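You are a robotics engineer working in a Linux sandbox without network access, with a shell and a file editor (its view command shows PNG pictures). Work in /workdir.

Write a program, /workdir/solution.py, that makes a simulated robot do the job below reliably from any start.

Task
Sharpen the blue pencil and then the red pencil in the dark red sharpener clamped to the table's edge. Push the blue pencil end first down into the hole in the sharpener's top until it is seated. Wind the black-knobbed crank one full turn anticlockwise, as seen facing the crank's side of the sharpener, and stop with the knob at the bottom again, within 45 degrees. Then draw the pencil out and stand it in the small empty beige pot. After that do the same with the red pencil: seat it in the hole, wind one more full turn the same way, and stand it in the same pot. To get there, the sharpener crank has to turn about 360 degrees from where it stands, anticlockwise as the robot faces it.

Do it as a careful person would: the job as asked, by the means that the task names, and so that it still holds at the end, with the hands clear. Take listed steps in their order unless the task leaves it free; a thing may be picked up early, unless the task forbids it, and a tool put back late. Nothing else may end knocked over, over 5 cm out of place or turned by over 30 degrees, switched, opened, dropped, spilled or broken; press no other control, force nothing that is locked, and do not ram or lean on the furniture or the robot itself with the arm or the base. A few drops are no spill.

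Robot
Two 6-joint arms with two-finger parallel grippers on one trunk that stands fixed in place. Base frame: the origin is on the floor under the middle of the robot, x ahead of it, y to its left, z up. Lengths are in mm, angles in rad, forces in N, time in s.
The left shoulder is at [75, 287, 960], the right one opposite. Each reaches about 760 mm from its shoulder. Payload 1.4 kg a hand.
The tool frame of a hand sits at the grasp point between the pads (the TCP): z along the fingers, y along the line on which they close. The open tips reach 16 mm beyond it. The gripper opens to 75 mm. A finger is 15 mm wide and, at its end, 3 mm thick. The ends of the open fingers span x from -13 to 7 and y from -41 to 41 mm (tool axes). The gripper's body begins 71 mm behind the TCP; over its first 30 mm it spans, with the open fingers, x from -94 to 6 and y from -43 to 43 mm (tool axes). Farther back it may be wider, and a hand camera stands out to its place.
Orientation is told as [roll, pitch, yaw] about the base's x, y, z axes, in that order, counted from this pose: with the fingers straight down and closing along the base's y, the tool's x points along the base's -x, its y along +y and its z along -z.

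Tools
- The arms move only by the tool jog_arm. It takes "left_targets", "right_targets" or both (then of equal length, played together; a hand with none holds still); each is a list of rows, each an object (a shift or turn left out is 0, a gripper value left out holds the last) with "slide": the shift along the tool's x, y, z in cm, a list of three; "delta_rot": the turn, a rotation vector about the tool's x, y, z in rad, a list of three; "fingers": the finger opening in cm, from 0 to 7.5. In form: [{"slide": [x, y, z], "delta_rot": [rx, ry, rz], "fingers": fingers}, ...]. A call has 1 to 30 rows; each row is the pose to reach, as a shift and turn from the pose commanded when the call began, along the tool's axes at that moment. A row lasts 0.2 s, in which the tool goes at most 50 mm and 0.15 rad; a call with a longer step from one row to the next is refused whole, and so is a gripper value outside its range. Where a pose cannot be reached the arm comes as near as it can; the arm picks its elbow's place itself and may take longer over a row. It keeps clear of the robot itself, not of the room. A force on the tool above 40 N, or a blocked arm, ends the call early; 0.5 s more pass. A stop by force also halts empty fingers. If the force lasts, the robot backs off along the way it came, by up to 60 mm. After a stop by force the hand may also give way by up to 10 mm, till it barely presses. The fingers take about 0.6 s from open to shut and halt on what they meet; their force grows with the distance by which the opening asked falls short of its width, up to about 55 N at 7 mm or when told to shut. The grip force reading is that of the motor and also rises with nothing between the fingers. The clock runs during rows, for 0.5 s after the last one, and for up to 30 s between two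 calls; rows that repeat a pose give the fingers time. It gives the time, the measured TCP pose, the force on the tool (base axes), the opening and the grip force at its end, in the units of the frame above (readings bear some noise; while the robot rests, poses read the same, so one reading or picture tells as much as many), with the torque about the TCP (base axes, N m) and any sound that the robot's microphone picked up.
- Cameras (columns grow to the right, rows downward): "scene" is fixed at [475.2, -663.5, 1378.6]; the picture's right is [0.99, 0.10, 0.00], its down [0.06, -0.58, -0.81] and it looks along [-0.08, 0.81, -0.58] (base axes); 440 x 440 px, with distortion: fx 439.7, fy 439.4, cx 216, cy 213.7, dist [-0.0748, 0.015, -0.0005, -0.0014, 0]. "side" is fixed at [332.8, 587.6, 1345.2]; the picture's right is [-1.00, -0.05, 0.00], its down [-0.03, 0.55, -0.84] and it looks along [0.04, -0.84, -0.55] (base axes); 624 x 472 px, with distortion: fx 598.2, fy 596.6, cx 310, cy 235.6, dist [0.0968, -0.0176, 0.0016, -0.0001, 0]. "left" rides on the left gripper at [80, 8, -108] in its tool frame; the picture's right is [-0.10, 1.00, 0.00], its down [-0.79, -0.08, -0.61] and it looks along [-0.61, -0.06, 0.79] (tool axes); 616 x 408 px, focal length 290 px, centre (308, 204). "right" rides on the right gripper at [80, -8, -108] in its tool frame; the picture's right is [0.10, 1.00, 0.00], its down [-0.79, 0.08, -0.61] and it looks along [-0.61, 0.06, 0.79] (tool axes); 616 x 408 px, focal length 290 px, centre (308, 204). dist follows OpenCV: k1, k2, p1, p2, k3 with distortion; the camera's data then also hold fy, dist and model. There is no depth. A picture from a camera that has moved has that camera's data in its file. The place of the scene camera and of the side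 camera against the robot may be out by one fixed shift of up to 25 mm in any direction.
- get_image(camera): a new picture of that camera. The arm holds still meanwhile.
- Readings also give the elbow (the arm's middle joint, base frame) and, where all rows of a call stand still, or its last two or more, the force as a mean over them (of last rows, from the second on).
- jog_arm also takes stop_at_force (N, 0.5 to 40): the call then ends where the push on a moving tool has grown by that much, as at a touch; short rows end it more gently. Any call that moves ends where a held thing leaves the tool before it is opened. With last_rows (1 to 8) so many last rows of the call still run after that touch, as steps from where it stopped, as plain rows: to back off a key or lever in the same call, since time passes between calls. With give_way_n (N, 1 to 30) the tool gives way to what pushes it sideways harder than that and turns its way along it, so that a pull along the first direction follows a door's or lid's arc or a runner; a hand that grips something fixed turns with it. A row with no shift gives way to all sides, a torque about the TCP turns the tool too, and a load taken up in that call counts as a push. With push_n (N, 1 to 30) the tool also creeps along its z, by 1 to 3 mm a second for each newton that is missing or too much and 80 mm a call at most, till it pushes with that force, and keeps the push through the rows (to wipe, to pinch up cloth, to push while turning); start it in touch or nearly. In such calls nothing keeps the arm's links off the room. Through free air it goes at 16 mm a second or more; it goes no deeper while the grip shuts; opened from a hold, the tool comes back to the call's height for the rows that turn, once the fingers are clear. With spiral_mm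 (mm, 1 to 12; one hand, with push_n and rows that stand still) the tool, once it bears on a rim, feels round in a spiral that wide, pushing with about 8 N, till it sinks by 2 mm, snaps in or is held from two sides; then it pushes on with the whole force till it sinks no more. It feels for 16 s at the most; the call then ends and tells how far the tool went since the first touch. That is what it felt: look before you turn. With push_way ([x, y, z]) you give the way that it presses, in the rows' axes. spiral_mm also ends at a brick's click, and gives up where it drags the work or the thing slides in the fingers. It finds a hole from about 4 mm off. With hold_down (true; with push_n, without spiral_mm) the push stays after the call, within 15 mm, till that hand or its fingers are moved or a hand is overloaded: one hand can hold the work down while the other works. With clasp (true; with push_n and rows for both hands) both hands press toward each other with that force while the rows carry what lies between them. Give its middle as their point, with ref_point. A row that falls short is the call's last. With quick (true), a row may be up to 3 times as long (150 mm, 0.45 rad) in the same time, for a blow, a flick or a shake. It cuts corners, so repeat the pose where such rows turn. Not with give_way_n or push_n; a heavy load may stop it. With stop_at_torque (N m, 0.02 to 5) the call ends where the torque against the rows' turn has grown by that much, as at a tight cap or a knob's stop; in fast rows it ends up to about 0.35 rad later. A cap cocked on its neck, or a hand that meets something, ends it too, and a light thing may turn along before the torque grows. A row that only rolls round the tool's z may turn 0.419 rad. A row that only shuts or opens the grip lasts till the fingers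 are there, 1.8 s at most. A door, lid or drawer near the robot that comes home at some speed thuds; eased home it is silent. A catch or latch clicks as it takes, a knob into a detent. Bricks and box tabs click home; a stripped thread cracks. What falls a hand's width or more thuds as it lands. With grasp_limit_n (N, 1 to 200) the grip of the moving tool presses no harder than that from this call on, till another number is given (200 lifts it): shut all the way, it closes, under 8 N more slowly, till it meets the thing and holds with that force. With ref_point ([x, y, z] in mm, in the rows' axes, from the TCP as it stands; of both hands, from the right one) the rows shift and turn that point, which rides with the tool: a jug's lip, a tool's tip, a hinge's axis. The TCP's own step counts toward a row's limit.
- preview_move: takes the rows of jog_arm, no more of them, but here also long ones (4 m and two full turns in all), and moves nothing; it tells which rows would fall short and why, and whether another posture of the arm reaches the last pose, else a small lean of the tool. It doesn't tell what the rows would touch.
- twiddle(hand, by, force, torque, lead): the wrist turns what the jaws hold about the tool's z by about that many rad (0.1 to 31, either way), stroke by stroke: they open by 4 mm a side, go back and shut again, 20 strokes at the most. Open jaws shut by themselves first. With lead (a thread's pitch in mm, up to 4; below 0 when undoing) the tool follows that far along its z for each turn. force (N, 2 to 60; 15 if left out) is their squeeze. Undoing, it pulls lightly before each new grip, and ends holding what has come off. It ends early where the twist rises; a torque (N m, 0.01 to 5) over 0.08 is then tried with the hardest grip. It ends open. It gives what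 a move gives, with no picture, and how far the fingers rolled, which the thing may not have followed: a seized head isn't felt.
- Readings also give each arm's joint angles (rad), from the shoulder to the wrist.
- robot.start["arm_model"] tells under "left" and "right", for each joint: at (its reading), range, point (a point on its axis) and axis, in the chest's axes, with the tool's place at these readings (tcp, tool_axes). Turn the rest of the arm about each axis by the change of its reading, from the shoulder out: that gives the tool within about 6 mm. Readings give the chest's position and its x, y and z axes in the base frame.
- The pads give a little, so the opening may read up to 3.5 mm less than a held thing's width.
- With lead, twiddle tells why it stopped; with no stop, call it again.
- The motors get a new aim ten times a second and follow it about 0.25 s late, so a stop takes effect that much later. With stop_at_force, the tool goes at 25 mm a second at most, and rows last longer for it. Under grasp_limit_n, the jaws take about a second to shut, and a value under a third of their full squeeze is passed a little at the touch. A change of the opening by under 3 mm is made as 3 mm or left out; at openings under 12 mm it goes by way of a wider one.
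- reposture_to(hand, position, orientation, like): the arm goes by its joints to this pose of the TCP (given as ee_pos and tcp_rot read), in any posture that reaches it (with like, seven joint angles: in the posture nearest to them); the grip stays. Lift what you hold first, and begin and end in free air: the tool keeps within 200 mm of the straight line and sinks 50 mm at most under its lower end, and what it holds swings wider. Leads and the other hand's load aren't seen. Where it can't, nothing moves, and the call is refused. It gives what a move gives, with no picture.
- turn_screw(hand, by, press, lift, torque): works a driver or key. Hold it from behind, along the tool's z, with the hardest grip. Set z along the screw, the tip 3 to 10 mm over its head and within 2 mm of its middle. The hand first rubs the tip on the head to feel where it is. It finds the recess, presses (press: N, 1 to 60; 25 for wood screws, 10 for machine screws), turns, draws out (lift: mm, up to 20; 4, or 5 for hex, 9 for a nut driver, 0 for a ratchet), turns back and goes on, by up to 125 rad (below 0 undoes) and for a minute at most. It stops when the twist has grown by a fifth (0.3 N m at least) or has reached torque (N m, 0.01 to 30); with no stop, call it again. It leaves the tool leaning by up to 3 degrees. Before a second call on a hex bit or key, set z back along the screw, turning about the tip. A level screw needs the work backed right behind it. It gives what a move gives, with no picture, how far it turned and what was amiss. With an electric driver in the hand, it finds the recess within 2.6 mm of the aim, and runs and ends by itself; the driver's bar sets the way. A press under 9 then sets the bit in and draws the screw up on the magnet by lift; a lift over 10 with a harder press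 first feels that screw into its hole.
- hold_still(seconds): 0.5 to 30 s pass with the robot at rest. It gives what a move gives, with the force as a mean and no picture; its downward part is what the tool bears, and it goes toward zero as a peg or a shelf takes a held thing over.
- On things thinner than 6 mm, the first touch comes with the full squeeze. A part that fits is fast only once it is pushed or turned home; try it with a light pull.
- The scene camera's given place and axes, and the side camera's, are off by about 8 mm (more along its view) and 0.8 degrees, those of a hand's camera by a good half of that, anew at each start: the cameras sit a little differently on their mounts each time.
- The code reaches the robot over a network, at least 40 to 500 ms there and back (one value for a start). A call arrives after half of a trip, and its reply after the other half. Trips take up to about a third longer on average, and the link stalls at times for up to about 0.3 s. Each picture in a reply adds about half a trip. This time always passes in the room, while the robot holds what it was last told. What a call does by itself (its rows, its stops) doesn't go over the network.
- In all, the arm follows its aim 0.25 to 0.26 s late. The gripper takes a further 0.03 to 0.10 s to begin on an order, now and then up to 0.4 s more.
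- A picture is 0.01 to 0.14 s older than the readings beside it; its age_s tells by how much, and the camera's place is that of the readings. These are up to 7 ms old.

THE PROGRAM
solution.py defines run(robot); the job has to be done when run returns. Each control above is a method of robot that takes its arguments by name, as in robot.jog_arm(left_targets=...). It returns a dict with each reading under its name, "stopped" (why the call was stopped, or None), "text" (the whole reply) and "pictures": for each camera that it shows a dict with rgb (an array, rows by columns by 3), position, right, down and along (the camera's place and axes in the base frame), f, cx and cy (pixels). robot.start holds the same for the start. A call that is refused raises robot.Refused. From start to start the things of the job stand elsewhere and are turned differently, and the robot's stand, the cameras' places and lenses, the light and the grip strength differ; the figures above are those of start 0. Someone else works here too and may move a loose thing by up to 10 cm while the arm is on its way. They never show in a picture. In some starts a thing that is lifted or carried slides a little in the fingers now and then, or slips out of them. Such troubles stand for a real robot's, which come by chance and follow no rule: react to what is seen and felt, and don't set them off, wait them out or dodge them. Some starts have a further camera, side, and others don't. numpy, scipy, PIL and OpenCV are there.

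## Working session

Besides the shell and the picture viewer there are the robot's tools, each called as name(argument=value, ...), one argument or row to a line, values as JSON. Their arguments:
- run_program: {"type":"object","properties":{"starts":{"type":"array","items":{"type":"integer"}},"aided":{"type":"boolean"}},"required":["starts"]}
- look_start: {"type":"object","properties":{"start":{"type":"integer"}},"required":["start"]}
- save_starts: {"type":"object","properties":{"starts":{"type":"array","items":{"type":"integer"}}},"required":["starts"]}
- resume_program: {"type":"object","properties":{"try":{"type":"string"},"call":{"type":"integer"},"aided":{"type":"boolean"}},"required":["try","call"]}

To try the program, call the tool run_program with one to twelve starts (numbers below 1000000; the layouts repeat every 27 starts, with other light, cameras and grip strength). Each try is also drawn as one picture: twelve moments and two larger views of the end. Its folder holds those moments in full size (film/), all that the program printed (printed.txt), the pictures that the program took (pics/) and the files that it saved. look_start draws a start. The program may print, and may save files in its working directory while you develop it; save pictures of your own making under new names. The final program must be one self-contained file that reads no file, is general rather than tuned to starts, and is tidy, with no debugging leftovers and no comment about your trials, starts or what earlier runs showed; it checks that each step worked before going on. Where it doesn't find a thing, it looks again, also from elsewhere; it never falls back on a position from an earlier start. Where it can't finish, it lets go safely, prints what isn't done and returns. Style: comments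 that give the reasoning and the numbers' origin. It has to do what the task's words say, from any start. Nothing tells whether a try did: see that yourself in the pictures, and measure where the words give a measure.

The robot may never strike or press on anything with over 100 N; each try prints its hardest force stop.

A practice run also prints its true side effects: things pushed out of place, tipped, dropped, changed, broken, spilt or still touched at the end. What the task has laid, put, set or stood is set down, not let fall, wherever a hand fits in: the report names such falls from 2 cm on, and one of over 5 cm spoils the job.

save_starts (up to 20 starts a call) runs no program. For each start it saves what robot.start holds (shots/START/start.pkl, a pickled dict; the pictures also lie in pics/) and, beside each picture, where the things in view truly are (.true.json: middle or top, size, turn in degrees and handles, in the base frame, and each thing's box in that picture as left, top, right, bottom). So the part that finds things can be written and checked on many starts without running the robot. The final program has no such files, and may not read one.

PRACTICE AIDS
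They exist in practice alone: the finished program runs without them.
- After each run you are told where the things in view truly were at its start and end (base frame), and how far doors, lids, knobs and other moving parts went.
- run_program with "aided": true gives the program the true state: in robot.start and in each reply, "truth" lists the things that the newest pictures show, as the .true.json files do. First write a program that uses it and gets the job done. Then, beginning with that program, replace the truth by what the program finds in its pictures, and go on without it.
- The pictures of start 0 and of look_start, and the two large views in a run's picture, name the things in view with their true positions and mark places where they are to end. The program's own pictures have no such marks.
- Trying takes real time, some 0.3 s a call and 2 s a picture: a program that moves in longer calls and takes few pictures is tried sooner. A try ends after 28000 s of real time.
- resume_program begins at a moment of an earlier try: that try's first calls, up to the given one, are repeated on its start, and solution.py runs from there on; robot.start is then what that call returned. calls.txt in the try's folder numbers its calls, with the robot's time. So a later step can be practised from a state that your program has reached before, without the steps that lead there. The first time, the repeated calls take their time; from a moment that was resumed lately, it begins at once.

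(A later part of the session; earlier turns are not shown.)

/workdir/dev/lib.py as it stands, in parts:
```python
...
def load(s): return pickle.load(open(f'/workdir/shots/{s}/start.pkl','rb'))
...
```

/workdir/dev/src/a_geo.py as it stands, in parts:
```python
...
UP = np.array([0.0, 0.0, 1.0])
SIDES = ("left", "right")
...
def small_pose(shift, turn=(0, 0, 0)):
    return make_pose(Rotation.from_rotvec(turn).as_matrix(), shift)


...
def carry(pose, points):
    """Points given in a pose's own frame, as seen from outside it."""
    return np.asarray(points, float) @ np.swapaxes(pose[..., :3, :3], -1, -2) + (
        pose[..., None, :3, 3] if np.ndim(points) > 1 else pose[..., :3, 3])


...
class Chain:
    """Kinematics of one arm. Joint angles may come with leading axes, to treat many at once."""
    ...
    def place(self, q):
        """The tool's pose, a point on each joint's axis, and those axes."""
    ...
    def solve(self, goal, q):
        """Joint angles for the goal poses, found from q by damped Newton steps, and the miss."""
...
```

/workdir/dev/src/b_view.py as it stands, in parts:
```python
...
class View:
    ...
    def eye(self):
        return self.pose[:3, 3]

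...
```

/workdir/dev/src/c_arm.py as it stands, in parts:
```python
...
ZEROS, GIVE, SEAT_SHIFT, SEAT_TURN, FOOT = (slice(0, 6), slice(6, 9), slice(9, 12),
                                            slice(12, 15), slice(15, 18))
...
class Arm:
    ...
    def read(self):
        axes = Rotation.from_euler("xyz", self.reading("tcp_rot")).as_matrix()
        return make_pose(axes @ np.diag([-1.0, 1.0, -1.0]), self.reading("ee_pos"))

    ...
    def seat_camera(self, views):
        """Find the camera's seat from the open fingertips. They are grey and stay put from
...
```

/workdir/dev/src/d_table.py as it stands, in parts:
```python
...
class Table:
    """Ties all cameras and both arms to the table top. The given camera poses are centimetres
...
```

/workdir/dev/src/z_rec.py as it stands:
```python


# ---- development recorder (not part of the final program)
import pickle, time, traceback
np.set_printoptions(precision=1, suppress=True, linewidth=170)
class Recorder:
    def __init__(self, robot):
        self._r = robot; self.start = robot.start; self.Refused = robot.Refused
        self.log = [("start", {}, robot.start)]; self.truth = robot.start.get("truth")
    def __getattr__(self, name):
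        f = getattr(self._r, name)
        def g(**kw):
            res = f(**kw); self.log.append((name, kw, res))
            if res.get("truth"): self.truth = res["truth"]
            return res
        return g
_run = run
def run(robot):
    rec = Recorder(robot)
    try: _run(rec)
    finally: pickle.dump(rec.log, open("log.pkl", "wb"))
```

run_program(
  starts=[0,2,4,6,14,19],
  aided=true,
)

```text
start 0: the program ran to its end; ended at 62 s after 22 calls; force stops 0; side effects: none; picture: runs/005_start0/film.png
truly, at the start (base frame, mm): new colour pencil middle [449.0, -34.0, 753.0], turned -146.0 degrees; sharpener hole top [530.0, 25.0, 812.0], turned 180.0 degrees; sharpener crank middle [474.0, 25.0, 780.0], turned to 0.0 degrees (shut -7200.0, open 7200.0); brush pot middle [675.0, -122.0, 790.0], turned -64.0 degrees; new colour pencil middle [394.0, -133.0, 753.0], turned -59.0 degrees; ink pad lid middle [400.0, -300.0, 760.0], turned to 180.0 degrees (shut 0.0, open 180.0); shavings drawer middle [530.0, 19.0, 763.0], slid to 0.0 (shut 0.0, open 50.0); ink pad middle [475.0, -300.0, 756.0], turned 180.0 degrees; glue pump middle [620.0, -294.0, 916.0], slid to -0.0 (shut 0.0, open 13.0)
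truly, at the end (base frame, mm): new colour pencil middle [449.0, -34.0, 753.0], turned -146.0 degrees; sharpener hole top [530.0, 25.0, 812.0], turned 180.0 degrees; sharpener crank middle [474.0, 25.0, 780.0], turned to 0.0 degrees (shut -7200.0, open 7200.0); brush pot middle [675.0, -122.0, 790.0], turned -64.0 degrees; new colour pencil middle [394.0, -133.0, 753.0], turned -59.0 degrees; glue pump middle [620.0, -294.0, 916.0], slid to -0.0 (shut 0.0, open 13.0); glue pump bottle middle [620.0, -280.0, 817.0], turned 0.0 degrees; shavings drawer middle [530.0, 19.0, 763.0], slid to 0.0 (shut 0.0, open 50.0); ink pad middle [475.0, -300.0, 756.0], turned 180.0 degrees; ink pad lid middle [400.0, -300.0, 760.0], turned to 180.0 degrees (shut 0.0, open 180.0); dryer switch middle [855.0, -130.0, 808.0], slid to 0.0 (shut 0.0, open 9.0); craft dryer middle [830.0, -130.0, 777.0], turned 180.0 degrees; rinsing jar middle [860.0, -310.0, 797.0], turned 180.0 degrees; sponge middle [420.0, -500.0, 766.0]
truly, parts that move: sharpener crank turns from -7200 (shut) to 7200 (open) degrees: 0 at the start, 0 to 0 on the way, 0 at the end; ink pad lid turns from 0 (shut) to 180 (open) degrees: 180 at the start, 180 to 180 on the way, 180 at the end; shavings drawer slides from 0 (shut) to 50 (open) mm: 0 at the start, 0 to 0 on the way, 0 at the end; glue pump slides from 0 (shut) to 13 (open) mm: -0 at the start, -0 to -0 on the way, -0 at the end; dryer switch slides from 0 (shut) to 9 (open) mm: 0 at the start, 0 to 0 on the way, 0 at the end
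survey cpu 13.820025427 height 745.4941778345727 misfit 0.32130107372266903
  move None [-4.9  2.1  0.7] [ 0.2 -0.5  0. ]
  move None [ 4.8 -2.1  2.6] [ 0.5  0.7 -0.1]
left n 1207 surprise [1.1 1.7 0.4] [-0.1  0.2  0. ] cpu 1.4
  move None [-5.2 -1.8 -5. ] [ 0.7 -0.4 -0.4]
left n 475 surprise [0.4 0.1 1.3] [-0.1  0.2  0.2] cpu 1.1
  move None [ 0.9  0.6 -4.9] [ 0.  -0.3 -0.1]
left n 660 surprise [1.6 4.3 1. ] [-0.3  0.2 -0.2] cpu 1.4
  move None [ 0.1 -1.8  0.1] [ 0.1 -0.1  0.4]
  move None [-0.6  3.3 -1.1] [-0.  -0.4 -0.2]
right n 827 surprise [-1.3  2.3 -0.1] [-0.2 -0.1  0.1] cpu 1.4
  move None [ 3.1 -2.3 -1.6] [0.3 0.6 0.7]
right n 625 surprise [ 1.  -3.9  1. ] [0.3 0.1 0. ] cpu 1.9
  move None [ 0.1  3.  -0.9] [-0.4 -0.2 -0.5]
right n 331 surprise [ 0.3  0.4 -0.9] [-0.   0.  -0.1] cpu 1.8
left [ 0.2 -0.5  0.3 -1.5  0.8 -3.3  0.4  0.2  0.2] [ 1.7 -0.2 15. ] [-0.3 -0.3  0.3] [ 0.  -3.6 -1.5]
right [ 0.3  0.2 -0.8 -0.   1.3 -4.3  0.2  0.1  0.4] [-2.9 -3.1 -3.3] [ 0.2 -0.2 -0.4] [ 0.4  1.6 -2. ]

start 2: the program ran to its end; ended at 51 s after 22 calls; force stops 0; side effects: none; picture: runs/005_start2/film.png
truly, at the start (base frame, mm): new colour pencil middle [399.0, 16.0, 753.0], turned -146.0 degrees; sharpener hole top [480.0, 75.0, 812.0], turned 180.0 degrees; sharpener crank middle [424.0, 75.0, 780.0], turned to 0.0 degrees (shut -7200.0, open 7200.0); brush pot middle [576.0, 7.0, 790.0], turned -122.0 degrees; new colour pencil middle [344.0, -83.0, 753.0], turned -59.0 degrees; ink pad lid middle [350.0, -250.0, 760.0], turned to 180.0 degrees (shut 0.0, open 180.0); shavings drawer middle [480.0, 69.0, 763.0], slid to 0.0 (shut 0.0, open 50.0); ink pad middle [425.0, -250.0, 756.0], turned 180.0 degrees; glue pump middle [570.0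, -244.0, 916.0], slid to -0.0 (shut 0.0, open 13.0); glue pump bottle middle [570.0, -230.0, 817.0], turned 0.0 degrees
truly, at the end (base frame, mm): new colour pencil middle [399.0, 16.0, 753.0], turned -146.0 degrees; sharpener hole top [480.0, 75.0, 812.0], turned 180.0 degrees; sharpener crank middle [424.0, 75.0, 780.0], turned to 0.0 degrees (shut -7200.0, open 7200.0); brush pot middle [576.0, 7.0, 790.0], turned -122.0 degrees; new colour pencil middle [344.0, -83.0, 753.0], turned -59.0 degrees; glue pump middle [570.0, -244.0, 916.0], slid to -0.0 (shut 0.0, open 13.0); shavings drawer middle [480.0, 69.0, 763.0], slid to 0.0 (shut 0.0, open 50.0); glue pump bottle middle [570.0, -230.0, 817.0], turned 0.0 degrees; ink pad middle [425.0, -250.0, 756.0], turned 180.0 degrees; ink pad lid middle [350.0, -250.0, 760.0], turned to 180.0 degrees (shut 0.0, open 180.0); craft dryer middle [780.0, -80.0, 777.0], turned 180.0 degrees; dryer switch middle [805.0, -80.0, 808.0], slid to 0.0 (shut 0.0, open 9.0)
truly, parts that move: sharpener crank turns from -7200 (shut) to 7200 (open) degrees: 0 at the start, 0 to 0 on the way, 0 at the end; ink pad lid turns from 0 (shut) to 180 (open) degrees: 180 at the start, 180 to 180 on the way, 180 at the end; shavings drawer slides from 0 (shut) to 50 (open) mm: 0 at the start, 0 to 0 on the way, 0 at the end; glue pump slides from 0 (shut) to 13 (open) mm: -0 at the start, -0 to -0 on the way, -0 at the end; dryer switch slides from 0 (shut) to 9 (open) mm: 0 at the start, 0 to 0 on the way, 0 at the end
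survey cpu 12.436579559 height 750.9174340675347 misfit 0.38092641166096397
  move None [-3.5  1.6  1.5] [ 0.4 -0.2 -0. ]
  move None [2.5 2.  2.4] [0.4 0.2 0.1]
left n 975 surprise [ 1.6  0.8 -0.5] [-0.1  0.1 -0. ] cpu 1.1
  move None [-0.9 -2.8 -2.8] [ 0.8  0.1 -0.2]
left n 542 surprise [1.  1.  0.1] [-0.2  0.2  0.4] cpu 1.1
  move None [-2.1  1.9 -4.8] [-0.3 -0.6  0.2]
left n 514 surprise [2.7 2.1 1.4] [-0.1  0.2 -0.3] cpu 1.1
  move None [-1.2 -3.4  3.2] [ 0.4 -0.1  0.5]
  move None [-0.4  2.9 -4.8] [-0.3 -0.8 -0. ]
right n 662 surprise [-1.6 -1.7 -1. ] [ 0.1 -0.1  0.3] cpu 1.0
  move None [-0.3 -2.7 -2.7] [ 0.5 -0.1  0.7]
right n 359 surprise [ 2.2 -3.6  2.4] [ 0.4  0.4 -0.1] cpu 1.5
  move None [3.6 1.5 7.1] [-0.4  0.9 -0.5]
right n 335 surprise [ 0.7  1.7 -0.4] [-0.2  0.1 -0.3] cpu 1.3
left [-0.6 -0.3  0.1 -1.2 -0.1 -2.1  0.1  0.1  0.3] [-1.1  4.9  4.6] [-0.2  0.1  0.2] [ 0.8 -0.4  1.2]
right [-0.1 -0.4  0.2 -2.4 -1.8 -2.  -0.   0.2  0.1] [ 2.1  1.5 -2.6] [-0.   0.4  0.1] [0.  0.8 0.7]

start 4: the program ran to its end; ended at 61 s after 22 calls; force stops 0; side effects: none; picture: runs/005_start4/film.png
truly, at the start (base frame, mm): new colour pencil middle [399.0, 66.0, 753.0], turned -146.0 degrees; sharpener hole top [480.0, 125.0, 812.0], turned 180.0 degrees; sharpener crank middle [424.0, 125.0, 780.0], turned to 0.0 degrees (shut -7200.0, open 7200.0); brush pot middle [685.0, -143.0, 790.0], turned -112.0 degrees; new colour pencil middle [344.0, -33.0, 753.0], turned -59.0 degrees; ink pad lid middle [350.0, -200.0, 760.0], turned to 180.0 degrees (shut 0.0, open 180.0); shavings drawer middle [480.0, 119.0, 763.0], slid to 0.0 (shut 0.0, open 50.0); ink pad middle [425.0, -200.0, 756.0], turned 180.0 degrees; glue pump middle [570.0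, -194.0, 916.0], slid to -0.0 (shut 0.0, open 13.0); glue pump bottle middle [570.0, -180.0, 817.0], turned 0.0 degrees; sponge middle [370.0, -400.0, 766.0]
truly, at the end (base frame, mm): new colour pencil middle [399.0, 66.0, 753.0], turned -146.0 degrees; sharpener hole top [480.0, 125.0, 812.0], turned 180.0 degrees; sharpener crank middle [424.0, 125.0, 780.0], turned to 0.0 degrees (shut -7200.0, open 7200.0); brush pot middle [685.0, -143.0, 790.0], turned -112.0 degrees; new colour pencil middle [344.0, -33.0, 753.0], turned -59.0 degrees; glue pump middle [570.0, -194.0, 916.0], slid to -0.0 (shut 0.0, open 13.0); glue pump bottle middle [570.0, -180.0, 817.0], turned 0.0 degrees; ink pad middle [425.0, -200.0, 756.0], turned 180.0 degrees; rinsing jar middle [810.0, -210.0, 797.0], turned 180.0 degrees; ink pad lid middle [350.0, -200.0, 760.0], turned to 180.0 degrees (shut 0.0, open 180.0); dryer switch middle [805.0, -30.0, 808.0], slid to 0.0 (shut 0.0, open 9.0); rubber stamp middle [580.0, -420.0, 788.0], turned -170.0 degrees; craft dryer middle [780.0, -30.0, 777.0], turned 180.0 degrees; plywood offcut middle [685.0, -400.0, 751.0], turned -94.0 degrees; sponge middle [370.0, -400.0, 766.0]; plywood coaster blank middle [800.0, -360.0, 752.0], turned -175.0 degrees
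truly, parts that move: sharpener crank turns from -7200 (shut) to 7200 (open) degrees: 0 at the start, 0 to 0 on the way, 0 at the end; ink pad lid turns from 0 (shut) to 180 (open) degrees: 180 at the start, 180 to 180 on the way, 180 at the end; shavings drawer slides from 0 (shut) to 50 (open) mm: 0 at the start, 0 to 0 on the way, 0 at the end; glue pump slides from 0 (shut) to 13 (open) mm: -0 at the start, -0 to -0 on the way, -0 at the end; dryer switch slides from 0 (shut) to 9 (open) mm: 0 at the start, 0 to 0 on the way, 0 at the end
survey cpu 14.305862348 height 745.8310108943969 misfit 0.3467919758874346
  move None [-3.2  0.1  0.8] [ 0.5 -0.4  0.2]
  move None [0.5 0.8 2.1] [ 0.4  0.2 -0.1]
left n 1431 surprise [0.5 2.1 0.5] [-0.2  0.1 -0.1] cpu 1.4
  move None [-2.4 -4.6 -5.1] [ 0.6 -0.4 -0.5]
left n 660 surprise [ 1.1 -0.7  1. ] [0.  0.3 0.4] cpu 1.2
  move None [-0.8  1.6 -4.6] [-0.6 -0.7 -0.1]
left n 970 surprise [2.6 2.7 1.1] [-0.2  0.3 -0.3] cpu 0.9
  move None [-2.6 -1.6  2.6] [0.4 0.  0.4]
  move None [-1.   3.2 -4.5] [-0.7 -0.8  0.2]
right n 1302 surprise [-1.9  2.4  1.6] [-0.1  0.1  0.1] cpu 1.3
  move None [-1.2 -2.7 -3.8] [ 0.5 -0.5  0.4]
right n 958 surprise [ 1.1 -2.9  1.2] [0.3 0.2 0. ] cpu 1.3
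  move None [-0.1 -1.3 -2.2] [ 0.1 -0.4 -0.2]
right n 515 surprise [0.6 0.3 0.3] [-0.1  0.1 -0. ] cpu 1.0
left [-0.3  0.1  0.3  3.2  0.5 -0.6  0.1  0.3  0.2] [ 0.4 -1.  -1.7] [ 0.1 -0.4 -0.3] [ 0.3 -1.2 -2.2]
right [ 0.  -0.2 -0.   2.6 -0.1 -3.   0.1  0.4  0.6] [-1.1 -1.  10.3] [ 0.4  0.2 -0.2] [-0.9  0.8 -3.3]

start 6: the program ran to its end; ended at 55 s after 22 calls; force stops 0; side effects: none; picture: runs/005_start6/film.png
truly, at the start (base frame, mm): new colour pencil middle [399.0, 16.0, 753.0], turned -146.0 degrees; sharpener hole top [480.0, 75.0, 812.0], turned -180.0 degrees; sharpener crank middle [424.0, 75.0, 780.0], turned to 0.0 degrees (shut -7200.0, open 7200.0); brush pot middle [479.0, -19.0, 790.0], turned -53.0 degrees; new colour pencil middle [344.0, -83.0, 753.0], turned -59.0 degrees; ink pad lid middle [350.0, -250.0, 760.0], turned to 180.0 degrees (shut 0.0, open 180.0); shavings drawer middle [480.0, 70.0, 763.0], slid to 0.0 (shut 0.0, open 50.0); ink pad middle [425.0, -250.0, 756.0], turned -180.0 degrees; glue pump middle [570.0, -244.0, 916.0], slid to -0.0 (shut 0.0, open 13.0); glue pump bottle middle [570.0, -230.0, 817.0], turned 0.0 degrees; sponge middle [370.0, -450.0, 766.0]
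truly, at the end (base frame, mm): new colour pencil middle [399.0, 16.0, 753.0], turned -146.0 degrees; sharpener hole top [480.0, 75.0, 812.0], turned -180.0 degrees; sharpener crank middle [424.0, 75.0, 780.0], turned to 0.0 degrees (shut -7200.0, open 7200.0); brush pot middle [479.0, -19.0, 790.0], turned -53.0 degrees; new colour pencil middle [344.0, -83.0, 753.0], turned -59.0 degrees; glue pump middle [570.0, -244.0, 916.0], slid to -0.0 (shut 0.0, open 13.0); ink pad lid middle [350.0, -250.0, 760.0], turned to 180.0 degrees (shut 0.0, open 180.0); ink pad middle [425.0, -250.0, 756.0], turned -180.0 degrees; shavings drawer middle [480.0, 70.0, 763.0], slid to 0.0 (shut 0.0, open 50.0); glue pump bottle middle [570.0, -230.0, 817.0], turned 0.0 degrees; sponge middle [370.0, -450.0, 766.0]
truly, parts that move: sharpener crank turns from -7200 (shut) to 7200 (open) degrees: 0 at the start, 0 to 0 on the way, 0 at the end; ink pad lid turns from 0 (shut) to 180 (open) degrees: 180 at the start, 180 to 180 on the way, 180 at the end; shavings drawer slides from 0 (shut) to 50 (open) mm: 0 at the start, 0 to 0 on the way, 0 at the end; glue pump slides from 0 (shut) to 13 (open) mm: -0 at the start, -0 to -0 on the way, -0 at the end; dryer switch slides from 0 (shut) to 9 (open) mm: 0 at the start, 0 to 0 on the way, 0 at the end
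survey cpu 12.452125439 height 748.3245006414635 misfit 0.3738467947161052
  move None [-1.2  2.   1.9] [ 0.4 -0.2  0.2]
  move None [0.  2.  2.6] [ 0.3  0.5 -0.1]
left n 908 surprise [0.7 1.2 0. ] [-0.1  0.1 -0. ] cpu 1.4
  move None [-2.5 -4.  -4. ] [ 0.6 -0.1 -0.2]
left n 382 surprise [-0.  -0.8  0.4] [0.2 0.1 0.2] cpu 1.2
  move None [-1.3  1.6 -7.3] [-0.5 -0.8  0.1]
left n 580 surprise [2.5 2.6 0.1] [-0.2  0.3 -0.3] cpu 1.1
  move None [-2.  -1.   0.3] [ 0.4 -0.1  0.6]
  move None [-0.6  1.6 -4.4] [-0.7 -0.8 -0. ]
right n 623 surprise [-2.3  0.2  0.5] [-0.1  0.1  0.2] cpu 1.0
  move None [-2.3 -2.  -4.2] [ 0.5 -0.6  0.5]
right n 869 surprise [ 1.9 -2.2  0.9] [0.2 0.3 0.1] cpu 1.5
  move None [-4.3  2.6  2.9] [-0.4 -0.5 -0.4]
right n 1184 surprise [-0.3  1.3 -1.7] [-0.2 -0.1 -0.1] cpu 1.4
left [-1.1  0.2  0.   2.1 -1.  -2.7  0.   0.1  0.1] [-0.6 -1.7  5.9] [-0.3 -0.5  0. ] [ 1.4 -0.4 -1. ]
right [ 0.1 -0.4  0.2 -0.3 -1.6  1.5 -0.   0.3  0.6] [ 0.7 -1.5  7.4] [-0.   0.2 -0.4] [-1.1 -1.5 -1.7]

start 14: the program ran to its end; ended at 62 s after 22 calls; force stops 0; side effects: none; picture: runs/005_start14/film.png
truly, at the start (base frame, mm): new colour pencil middle [399.0, 16.0, 753.0], turned -146.0 degrees; sharpener hole top [480.0, 75.0, 812.0], turned 180.0 degrees; sharpener crank middle [424.0, 75.0, 780.0], turned to 0.0 degrees (shut -7200.0, open 7200.0); brush pot middle [618.0, -75.0, 790.0], turned -123.0 degrees; new colour pencil middle [344.0, -83.0, 753.0], turned -59.0 degrees; ink pad lid middle [350.0, -250.0, 760.0], turned to 180.0 degrees (shut 0.0, open 180.0); shavings drawer middle [480.0, 69.0, 763.0], slid to 0.0 (shut 0.0, open 50.0); ink pad middle [425.0, -250.0, 756.0], turned 180.0 degrees; glue pump middle [570.0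, -244.0, 916.0], slid to -0.0 (shut 0.0, open 13.0); glue pump bottle middle [570.0, -230.0, 817.0], turned 0.0 degrees; sponge middle [370.0, -450.0, 766.0]
truly, at the end (base frame, mm): new colour pencil middle [399.0, 16.0, 753.0], turned -146.0 degrees; sharpener hole top [480.0, 75.0, 812.0], turned 180.0 degrees; sharpener crank middle [424.0, 75.0, 780.0], turned to 0.0 degrees (shut -7200.0, open 7200.0); brush pot middle [618.0, -75.0, 790.0], turned -123.0 degrees; new colour pencil middle [344.0, -83.0, 753.0], turned -59.0 degrees; glue pump middle [570.0, -244.0, 916.0], slid to -0.0 (shut 0.0, open 13.0); glue pump bottle middle [570.0, -230.0, 817.0], turned 0.0 degrees; ink pad middle [425.0, -250.0, 756.0], turned 180.0 degrees; shavings drawer middle [480.0, 69.0, 763.0], slid to 0.0 (shut 0.0, open 50.0); ink pad lid middle [350.0, -250.0, 760.0], turned to 180.0 degrees (shut 0.0, open 180.0); dryer switch middle [805.0, -80.0, 808.0], slid to 0.0 (shut 0.0, open 9.0); craft dryer middle [780.0, -80.0, 777.0], turned 180.0 degrees; rinsing jar middle [810.0, -260.0, 797.0], turned 180.0 degrees; rubber stamp middle [580.0, -470.0, 788.0], turned -170.0 degrees; sponge middle [370.0, -450.0, 766.0]
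truly, parts that move: sharpener crank turns from -7200 (shut) to 7200 (open) degrees: 0 at the start, 0 to 0 on the way, 0 at the end; ink pad lid turns from 0 (shut) to 180 (open) degrees: 180 at the start, 180 to 180 on the way, 180 at the end; shavings drawer slides from 0 (shut) to 50 (open) mm: 0 at the start, 0 to 0 on the way, 0 at the end; glue pump slides from 0 (shut) to 13 (open) mm: -0 at the start, -0 to -0 on the way, -0 at the end; dryer switch slides from 0 (shut) to 9 (open) mm: 0 at the start, 0 to 0 on the way, 0 at the end
survey cpu 14.340358364 height 743.1352646082245 misfit 0.3698347089196449
  move None [-1.8  2.   0.5] [ 0.3 -0.  -0.1]
  move None [1.3 2.  3.2] [ 0.5  0.3 -0.3]
left n 1324 surprise [0.3 2.3 1.2] [-0.1  0.1  0. ] cpu 1.3
  move None [-3.8 -2.8 -3.5] [ 0.7 -0.2 -0.3]
left n 638 surprise [ 1.  -2.   2.4] [0.  0.4 0.2] cpu 1.2
  move None [-1.2  3.  -5.8] [-0.3 -0.8 -0.2]
left n 741 surprise [ 1.1  3.5 -0.3] [-0.3  0.1 -0.2] cpu 1.7
  move None [-1.1 -1.3  0.6] [ 0.2 -0.2  0.3]
  move None [-1.2  3.1 -4.4] [-0.7 -0.4 -0.2]
right n 756 surprise [-2.4  3.6  0.4] [-0.   0.3  0.1] cpu 1.5
  move None [ 1.5 -2.3 -2.8] [0.5 0.3 0.5]
right n 384 surprise [ 1.  -4.1  1.8] [ 0.5  0.2 -0. ] cpu 1.9
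  move None [0.9 1.6 1.2] [-0.6 -0.1 -0.5]
right n 357 surprise [ 0.5  1.7 -2.1] [-0.2  0.1  0.1] cpu 1.8
left [-0.1  0.2 -0.2  3.1  0.7 -1.1  0.3  0.1  0.1] [ 0.5 -6.  -1.1] [ 0.1 -0.2 -0.3] [-0.2 -2.  -4.2]
right [ 0.3  0.5 -0.4  3.6  1.6 -2.4 -0.   0.4  0.6] [ 4.1 -0.4 -2.3] [-0.4 -0.1 -0.4] [ 1.3  1.  -4.4]

start 19: the program ran to its end; ended at 57 s after 22 calls; force stops 0; side effects: none; picture: runs/005_start19/film.png
truly, at the start (base frame, mm): new colour pencil middle [399.0, -34.0, 753.0], turned -146.0 degrees; sharpener hole top [480.0, 25.0, 812.0], turned 180.0 degrees; sharpener crank middle [424.0, 25.0, 780.0], turned to 0.0 degrees (shut -7200.0, open 7200.0); brush pot middle [470.0, -178.0, 790.0], turned -2.0 degrees; new colour pencil middle [344.0, -133.0, 753.0], turned -59.0 degrees; ink pad lid middle [350.0, -300.0, 760.0], turned to 180.0 degrees (shut 0.0, open 180.0); ink pad middle [425.0, -300.0, 756.0], turned 180.0 degrees; glue pump middle [570.0, -294.0, 916.0], slid to -0.0 (shut 0.0, open 13.0); shavings drawer middle [480.0, 19.0, 763.0], slid to 0.0 (shut 0.0, open 50.0); glue pump bottle middle [570.0, -280.0, 817.0], turned 0.0 degrees; sponge middle [370.0, -500.0, 766.0]
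truly, at the end (base frame, mm): new colour pencil middle [399.0, -34.0, 753.0], turned -146.0 degrees; sharpener hole top [480.0, 25.0, 812.0], turned 180.0 degrees; sharpener crank middle [424.0, 25.0, 780.0], turned to 0.0 degrees (shut -7200.0, open 7200.0); brush pot middle [470.0, -178.0, 790.0], turned -2.0 degrees; new colour pencil middle [344.0, -133.0, 753.0], turned -59.0 degrees; glue pump middle [570.0, -294.0, 916.0], slid to -0.0 (shut 0.0, open 13.0); ink pad lid middle [350.0, -300.0, 760.0], turned to 180.0 degrees (shut 0.0, open 180.0); ink pad middle [425.0, -300.0, 756.0], turned 180.0 degrees; glue pump bottle middle [570.0, -280.0, 817.0], turned 0.0 degrees; shavings drawer middle [480.0, 19.0, 763.0], slid to 0.0 (shut 0.0, open 50.0)
truly, parts that move: sharpener crank turns from -7200 (shut) to 7200 (open) degrees: 0 at the start, 0 to 0 on the way, 0 at the end; ink pad lid turns from 0 (shut) to 180 (open) degrees: 180 at the start, 180 to 180 on the way, 180 at the end; glue pump slides from 0 (shut) to 13 (open) mm: -0 at the start, -0 to -0 on the way, -0 at the end; shavings drawer slides from 0 (shut) to 50 (open) mm: 0 at the start, 0 to 0 on the way, 0 at the end; dryer switch slides from 0 (shut) to 9 (open) mm: 0 at the start, 0 to 0 on the way, 0 at the end
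survey cpu 13.255106424 height 747.6617359850333 misfit 0.36950931611311755
  move None [-3.3  2.1  1.2] [ 0.2 -0.3 -0.1]
  move None [1.2 0.  2.5] [ 0.7  0.6 -0. ]
left n 962 surprise [1.3 1.9 1.1] [-0.1  0.3 -0. ] cpu 1.5
  move None [-3.8 -4.8 -4.7] [ 0.7 -0.2 -0.2]
left n 329 surprise [-0.   0.2  1.5] [-0.1  0.3  0.2] cpu 1.2
  move None [-2.   1.4 -6.2] [-0.3 -0.9 -0.2]
left n 554 surprise [2.7 4.1 0.4] [-0.2  0.3 -0.3] cpu 1.2
  move None [-3.  -2.9  1.1] [ 0.1 -0.2  0.3]
  move None [ 0.3  3.  -3.8] [-0.3 -0.4 -0.1]
right n 1016 surprise [-0.9 -0.5  1.2] [ 0.  -0.4  0.1] cpu 1.5
  move None [-2.9 -2.  -4.5] [ 0.3 -0.6  0.6]
right n 943 surprise [ 1.3 -2.4  0.5] [ 0.3  0.1 -0.1] cpu 1.6
  move None [-4.4  1.1  1. ] [-0.  -0.5 -0.3]
right n 868 surprise [-0.9  1.6 -1.8] [-0.3 -0.2 -0.2] cpu 1.7
left [-1.4  0.1 -0.1  2.6  0.9 -0.8  0.3  0.1  0.2] [ 0.5 -2.1  4. ] [-0.3 -0.5 -0.2] [ 2.1 -3.3 -1.6]
right [ 1.1 -0.9  0.4 -2.6  0.3 -0.7  0.2  0.2  0.5] [ 0.2 -1.4 -1.5] [-0.2  0.3  0. ] [-3.4 -0.1 -1.1]
```

```bash
cd /workdir/dev; cat > rep.py <<'E'
import time,pickle,glob,sys,os
import numpy as np
def source(*extra): return ''.join(open(f'/workdir/dev/src/{n}.py').read() for n in('a_geo','b_view','c_arm','d_table')+extra)
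class R_: pass
def loadrun(path,G):
    "returns link, arms, list of (index, view, reply, aims)"
    log=pickle.load(open(path+'/log.pkl','rb'));r=R_();r.start=log[0][2];link=G['Link'](r)
    arms={s:G['Arm'](link,s) for s in G['SIDES']};views=[]
    for i,(n,kw,res) in enumerate(log):
        if 'left_ee_pos' in res:
            link.reply=res
            for s,a in arms.items():
                rows=kw.get(s+'_targets')
                if rows:
                    a.aim=a.read() if res['stopped'] else a.aim@G['small_pose'](np.array(rows[-1].get('slide',[0,0,0]))*10,rows[-1].get('delta_rot',[0,0,0]))
        for k,c in res.get('pictures',{}).items():
            v=G['View'](k,c);v.i=i;v.reply=link.reply;v.truth=res.get('truth')
            if k in arms: v.q=arms[k].q;v.lag=arms[k].chain.solve(arms[k].aim,v.q)[0]-v.q
            views.append(v)
    link.reply=r.start
    return log,link,arms,views
E
cat > t4.py <<'E'
from rep import *
exec(source())
PLAY_SPREAD=0.02
out=[]
for p in sorted(glob.glob('/workdir/runs/005_*')):
    log,link,arms,views=loadrun(p,globals())
    for s in SIDES: arms[s].seat_camera([v for v in views[:8] if v.name==s])
    Table.teach=lambda *a:None
    T=Table(views,arms);print(p,T.height,T.misfit)
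    out.append(dict(start={k:v for k,v in log[0][2].items() if k!='pictures'},h=T.height,arms={s:(a.seat,a.errors,a.firmness) for s,a in arms.items()},views=[(v.name,v.q,getattr(v,'lag',None),v.pose) for v in views]))
pickle.dump(out,open('free005.pkl','wb'))
E
time python3 t4.py
```

```text
/workdir/runs/005_start0 750.2201468507155 0.38585560011365827
/workdir/runs/005_start14 747.02458771216 0.4028031173636142
/workdir/runs/005_start19 750.7169422956505 0.4170344517731994
/workdir/runs/005_start2 750.7233862843682 0.5267402151783148
/workdir/runs/005_start4 748.3829610743961 0.3912114712890976
/workdir/runs/005_start6 751.7761185941097 0.4258513767989509
real	2m14.800s
user	2m32.419s
sys	0m15.667s
```

```bash
cd /workdir/dev; cat > t5.py <<'E'
from rep import *
exec(source())
np.set_printoptions(precision=2,suppress=True,linewidth=170)
D=pickle.load(open('free005.pkl','rb'))
# linearised model: residual (true - model) in world = J * params
rows=[];NP=0
def cam(ch,seat,q): return ch.tool(q)@seat
def dif(a,b): return np.r_[a[:3,3]-b[:3,3],Rotation.from_matrix(a[:3,:3]@b[:3,:3].T).as_rotvec()]
items=[]
for ri,d in enumerate(D):
    for si,s in enumerate(SIDES):
        ch=Chain(d['start'],s);seat,err,firm=d['arms'][s]
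        seat=seat@small_pose(err[SEAT_SHIFT],err[SEAT_TURN])
        V=[v for v in d['views'] if v[0]==s]
        q0=np.mean([ch.solve(v[3]@np.linalg.inv(seat),v[1])[0]-v[1] for v in V],0)
        for k,(n,q,lag,pose) in enumerate(V):
            tool,P,A=ch.place(q+q0);c=tool@seat
            J=np.r_[np.cross(A,c[:3,3]-P).T,A.T]
            y=dif(pose,c)+J@q0
            lev=np.sum(np.cross(carry(tool,[-44,0,-130])-P,-UP)*A,-1)/300
            items.append((ri,si,k,y,J,c,lev,lag,firm,q,pose))
def run(use,show=False):
    n=len(D)*(5+24)+len(use)*6;A=[];b=[];W=np.r_[[1/0.5]*3,[1/0.001]*3]
    for ri,si,k,y,J,c,lev,lag,firm,q,pose in items:
        M=np.zeros((6,n));o=ri*29;p=c[:3,3]-[400,0,750]
        M[:3,o:o+3]=np.eye(3);M[:3,o+3]=np.cross(UP,p);M[5,o+3]=1;M[:3,o+4]=p
        o+=5+12*si;M[:,o:o+6]=J;M[:3,o+6:o+9]=c[:3,:3];M[3:,o+9:o+12]=c[:3,:3]
        for u,name in enumerate(use):
            f={'sag':lev,'dir':np.clip(lag/0.003,-1,1),'gsign':np.tanh(lev*20),'lag':lag*100}[name]
            M[:,len(D)*29+6*u:len(D)*29+6*u+6]=J*f
        A.append(M*W[:,None]);b.append(y*W)
    pr=np.zeros((n,n))
    for ri,d in enumerate(D):
        for si,s in enumerate(SIDES):
            o=ri*29+5+12*si;pr[o:o+6,o:o+6]=np.eye(6)/0.06
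            f=d['arms'][s][2];C=np.linalg.inv(f.T@f)[9:15,9:15];pr[o+6:o+12,o+6:o+12]=np.linalg.cholesky(np.linalg.inv(C)).T
    for i in range(len(D)*29,n): pr[i,i]=1/0.02
    x=np.linalg.lstsq(np.vstack(A+[pr]),np.r_[np.concatenate(b),np.zeros(n)],rcond=None)[0]
    r=(np.concatenate(b)-np.vstack(A)@x).reshape(-1,6)/W
    print(use,'rms',r[:,:3].std(0),np.degrees(r[:,3:].std(0)))
    for u,name in enumerate(use): print('   ',name,x[len(D)*29+6*u:][:6]*1e3)
    if show:
        print('zeros sd deg',np.degrees(np.array([x[ri*29+5+12*si:][:6] for ri in range(len(D)) for si in(0,1)])).std(0))
        print('seat mean',np.array([x[ri*29+5+12*si+6:][:3] for ri in range(len(D)) for si in(0,1)]).mean(0))
        for ri,d in enumerate(D): print(x[ri*29:ri*29+3],x[ri*29+3:ri*29+5]*100,d['h']-x[ri*29+2]-x[ri*29+4]*(d['h']-750))
        for si in(0,1):
            for k in range(6): m=np.array([r[i] for i,it in enumerate(items) if it[1]==si and it[2]==k]);print(si,k,m.mean(0)*[1,1,1,57,57,57],m.std(0)*[1,1,1,57,57,57])
for use in([],['sag'],['dir'],['sag','dir'],['sag','lag'],['sag','dir','gsign']): run(use,use==['sag','dir'])
E
python3 t5.py
```

```text
[] rms [0.82 2.69 2.51] [0.22 0.26 0.31]
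['sag'] rms [0.77 2.66 2.43] [0.23 0.23 0.3 ]
    sag [  0.     4.9  -25.02  47.88  51.71  -0.69]
['dir'] rms [0.76 2.6  2.38] [0.22 0.27 0.28]
    dir [-2.93  1.46  1.9   1.84 -1.18 -0.54]
['sag', 'dir'] rms [0.74 2.6  2.37] [0.23 0.23 0.28]
    sag [  0.     4.46 -18.02  43.24  -9.67  -0.66]
    dir [-2.92  0.58  1.41  1.73 -1.27 -0.67]
zeros sd deg [1.08 0.65 0.67 2.19 1.16 1.41]
seat mean [-0.01 -0.09 -1.49]
[-1.84 -0.55  1.12] [ 0.46 -0.31] 749.1027572153536
[ 3.75  3.38 -4.79] [ 0.92 -0.05] 751.8125231505252
[ 0.3  -7.78  0.67] [-1.92 -0.68] 750.0539111886809
[4.64 5.21 1.31] [ 0.54 -0.95] 749.420596869139
[ 1.53 -3.07 -3.07] [-0.83 -0.68] 751.4455742047821
[ 2.2  -2.89  0.03] [-0.85 -0.35] 751.7493690991628
0 0 [-0.53 -1.06 -0.05  0.08 -0.05  0.17] [0.4  0.65 0.5  0.13 0.04 0.06]
0 1 [-0.82 -0.56  0.12 -0.05  0.08 -0.09] [0.26 0.63 0.09 0.08 0.05 0.07]
0 2 [-0.11 -0.17  0.41 -0.22 -0.13  0.02] [0.35 0.55 0.9  0.08 0.08 0.1 ]
0 3 [ 0.1   0.58 -0.24  0.02 -0.   -0.05] [0.17 0.41 0.25 0.05 0.06 0.09]
0 4 [ 0.69  0.45 -0.1  -0.02 -0.06 -0.22] [0.43 0.64 0.52 0.08 0.09 0.12]
0 5 [ 0.67  0.48 -0.28  0.32 -0.07  0.12] [0.56 0.4  0.47 0.08 0.08 0.03]
1 0 [-0.48  1.99 -0.94 -0.14 -0.06 -0.13] [0.21 2.6  1.38 0.18 0.05 0.09]
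1 1 [-0.67  1.97 -0.59 -0.19 -0.14 -0.12] [0.59 3.72 1.38 0.41 0.43 0.33]
1 2 [-0.02  0.57 -0.47  0.06 -0.01 -0.  ] [0.68 0.74 1.01 0.16 0.06 0.09]
1 3 [ 0.53 -0.37  0.02  0.05 -0.   -0.16] [0.61 0.86 2.23 0.08 0.05 0.1 ]
1 4 [ 0.07 -1.35 -0.98 -0.09 -0.08  0.13] [0.8  1.17 0.96 0.23 0.14 0.09]
1 5 [ 0.57 -2.54  3.1   0.14  0.15  0.37] [0.79 6.09 6.55 0.19 0.55 0.66]
['sag', 'lag'] rms [0.73 2.6  2.35] [0.23 0.24 0.28]
    sag [ -0.     3.58 -15.18  42.14  -8.38  -0.68]
    lag [-5.78  0.96  1.28  1.08 -2.08 -1.06]
['sag', 'dir', 'gsign'] rms [0.74 2.59 2.37] [0.23 0.23 0.28]
    sag [  0.     4.28 -17.08  53.   -51.76  -0.64]
    dir [-2.87  0.67  1.47  1.61 -1.23 -0.71]
    gsign [  0.    -5.54  10.66  -1.93   3.1  -12.84]
```

```bash
cd /workdir; ls; ls dev dev/src runs; wc -l dev/src/*; cat dev/mk.sh
```

```text
__pycache__
dev
pics
runs
shots
solution.py
start0
dev:
ba.py
ba2.py
base.py
cams003.pkl
e1.py
e2.py
fit1.py
fr.py
fr2.py
free005.pkl
kin.py
lib.py
m_right.png
m_scene.png
m_side.png
mk.sh
mont.py
ortho.py
rep.py
src
summ.py
t1.py
t2.py
t3.py
t4.py
t5.py
tips.py
v.png
v.py
z.png
z.py

dev/src:
a_geo.py
b_view.py
c_arm.py
d_table.py
e3.py
x_survey.py
z_rec.py

runs:
003_start0
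004_start0
004_start1
004_start2
005_start0
005_start14
005_start19
005_start2
005_start4
005_start6
  144 dev/src/a_geo.py
  120 dev/src/b_view.py
  157 dev/src/c_arm.py
  106 dev/src/d_table.py
   23 dev/src/e3.py
   22 dev/src/x_survey.py
   21 dev/src/z_rec.py
  593 total
#!/bin/bash
cd /workdir/dev/src; cat a_geo.py b_view.py c_arm.py d_table.py "$@" z_rec.py > /workdir/solution.py; python3 -m py_compile /workdir/solution.py
```

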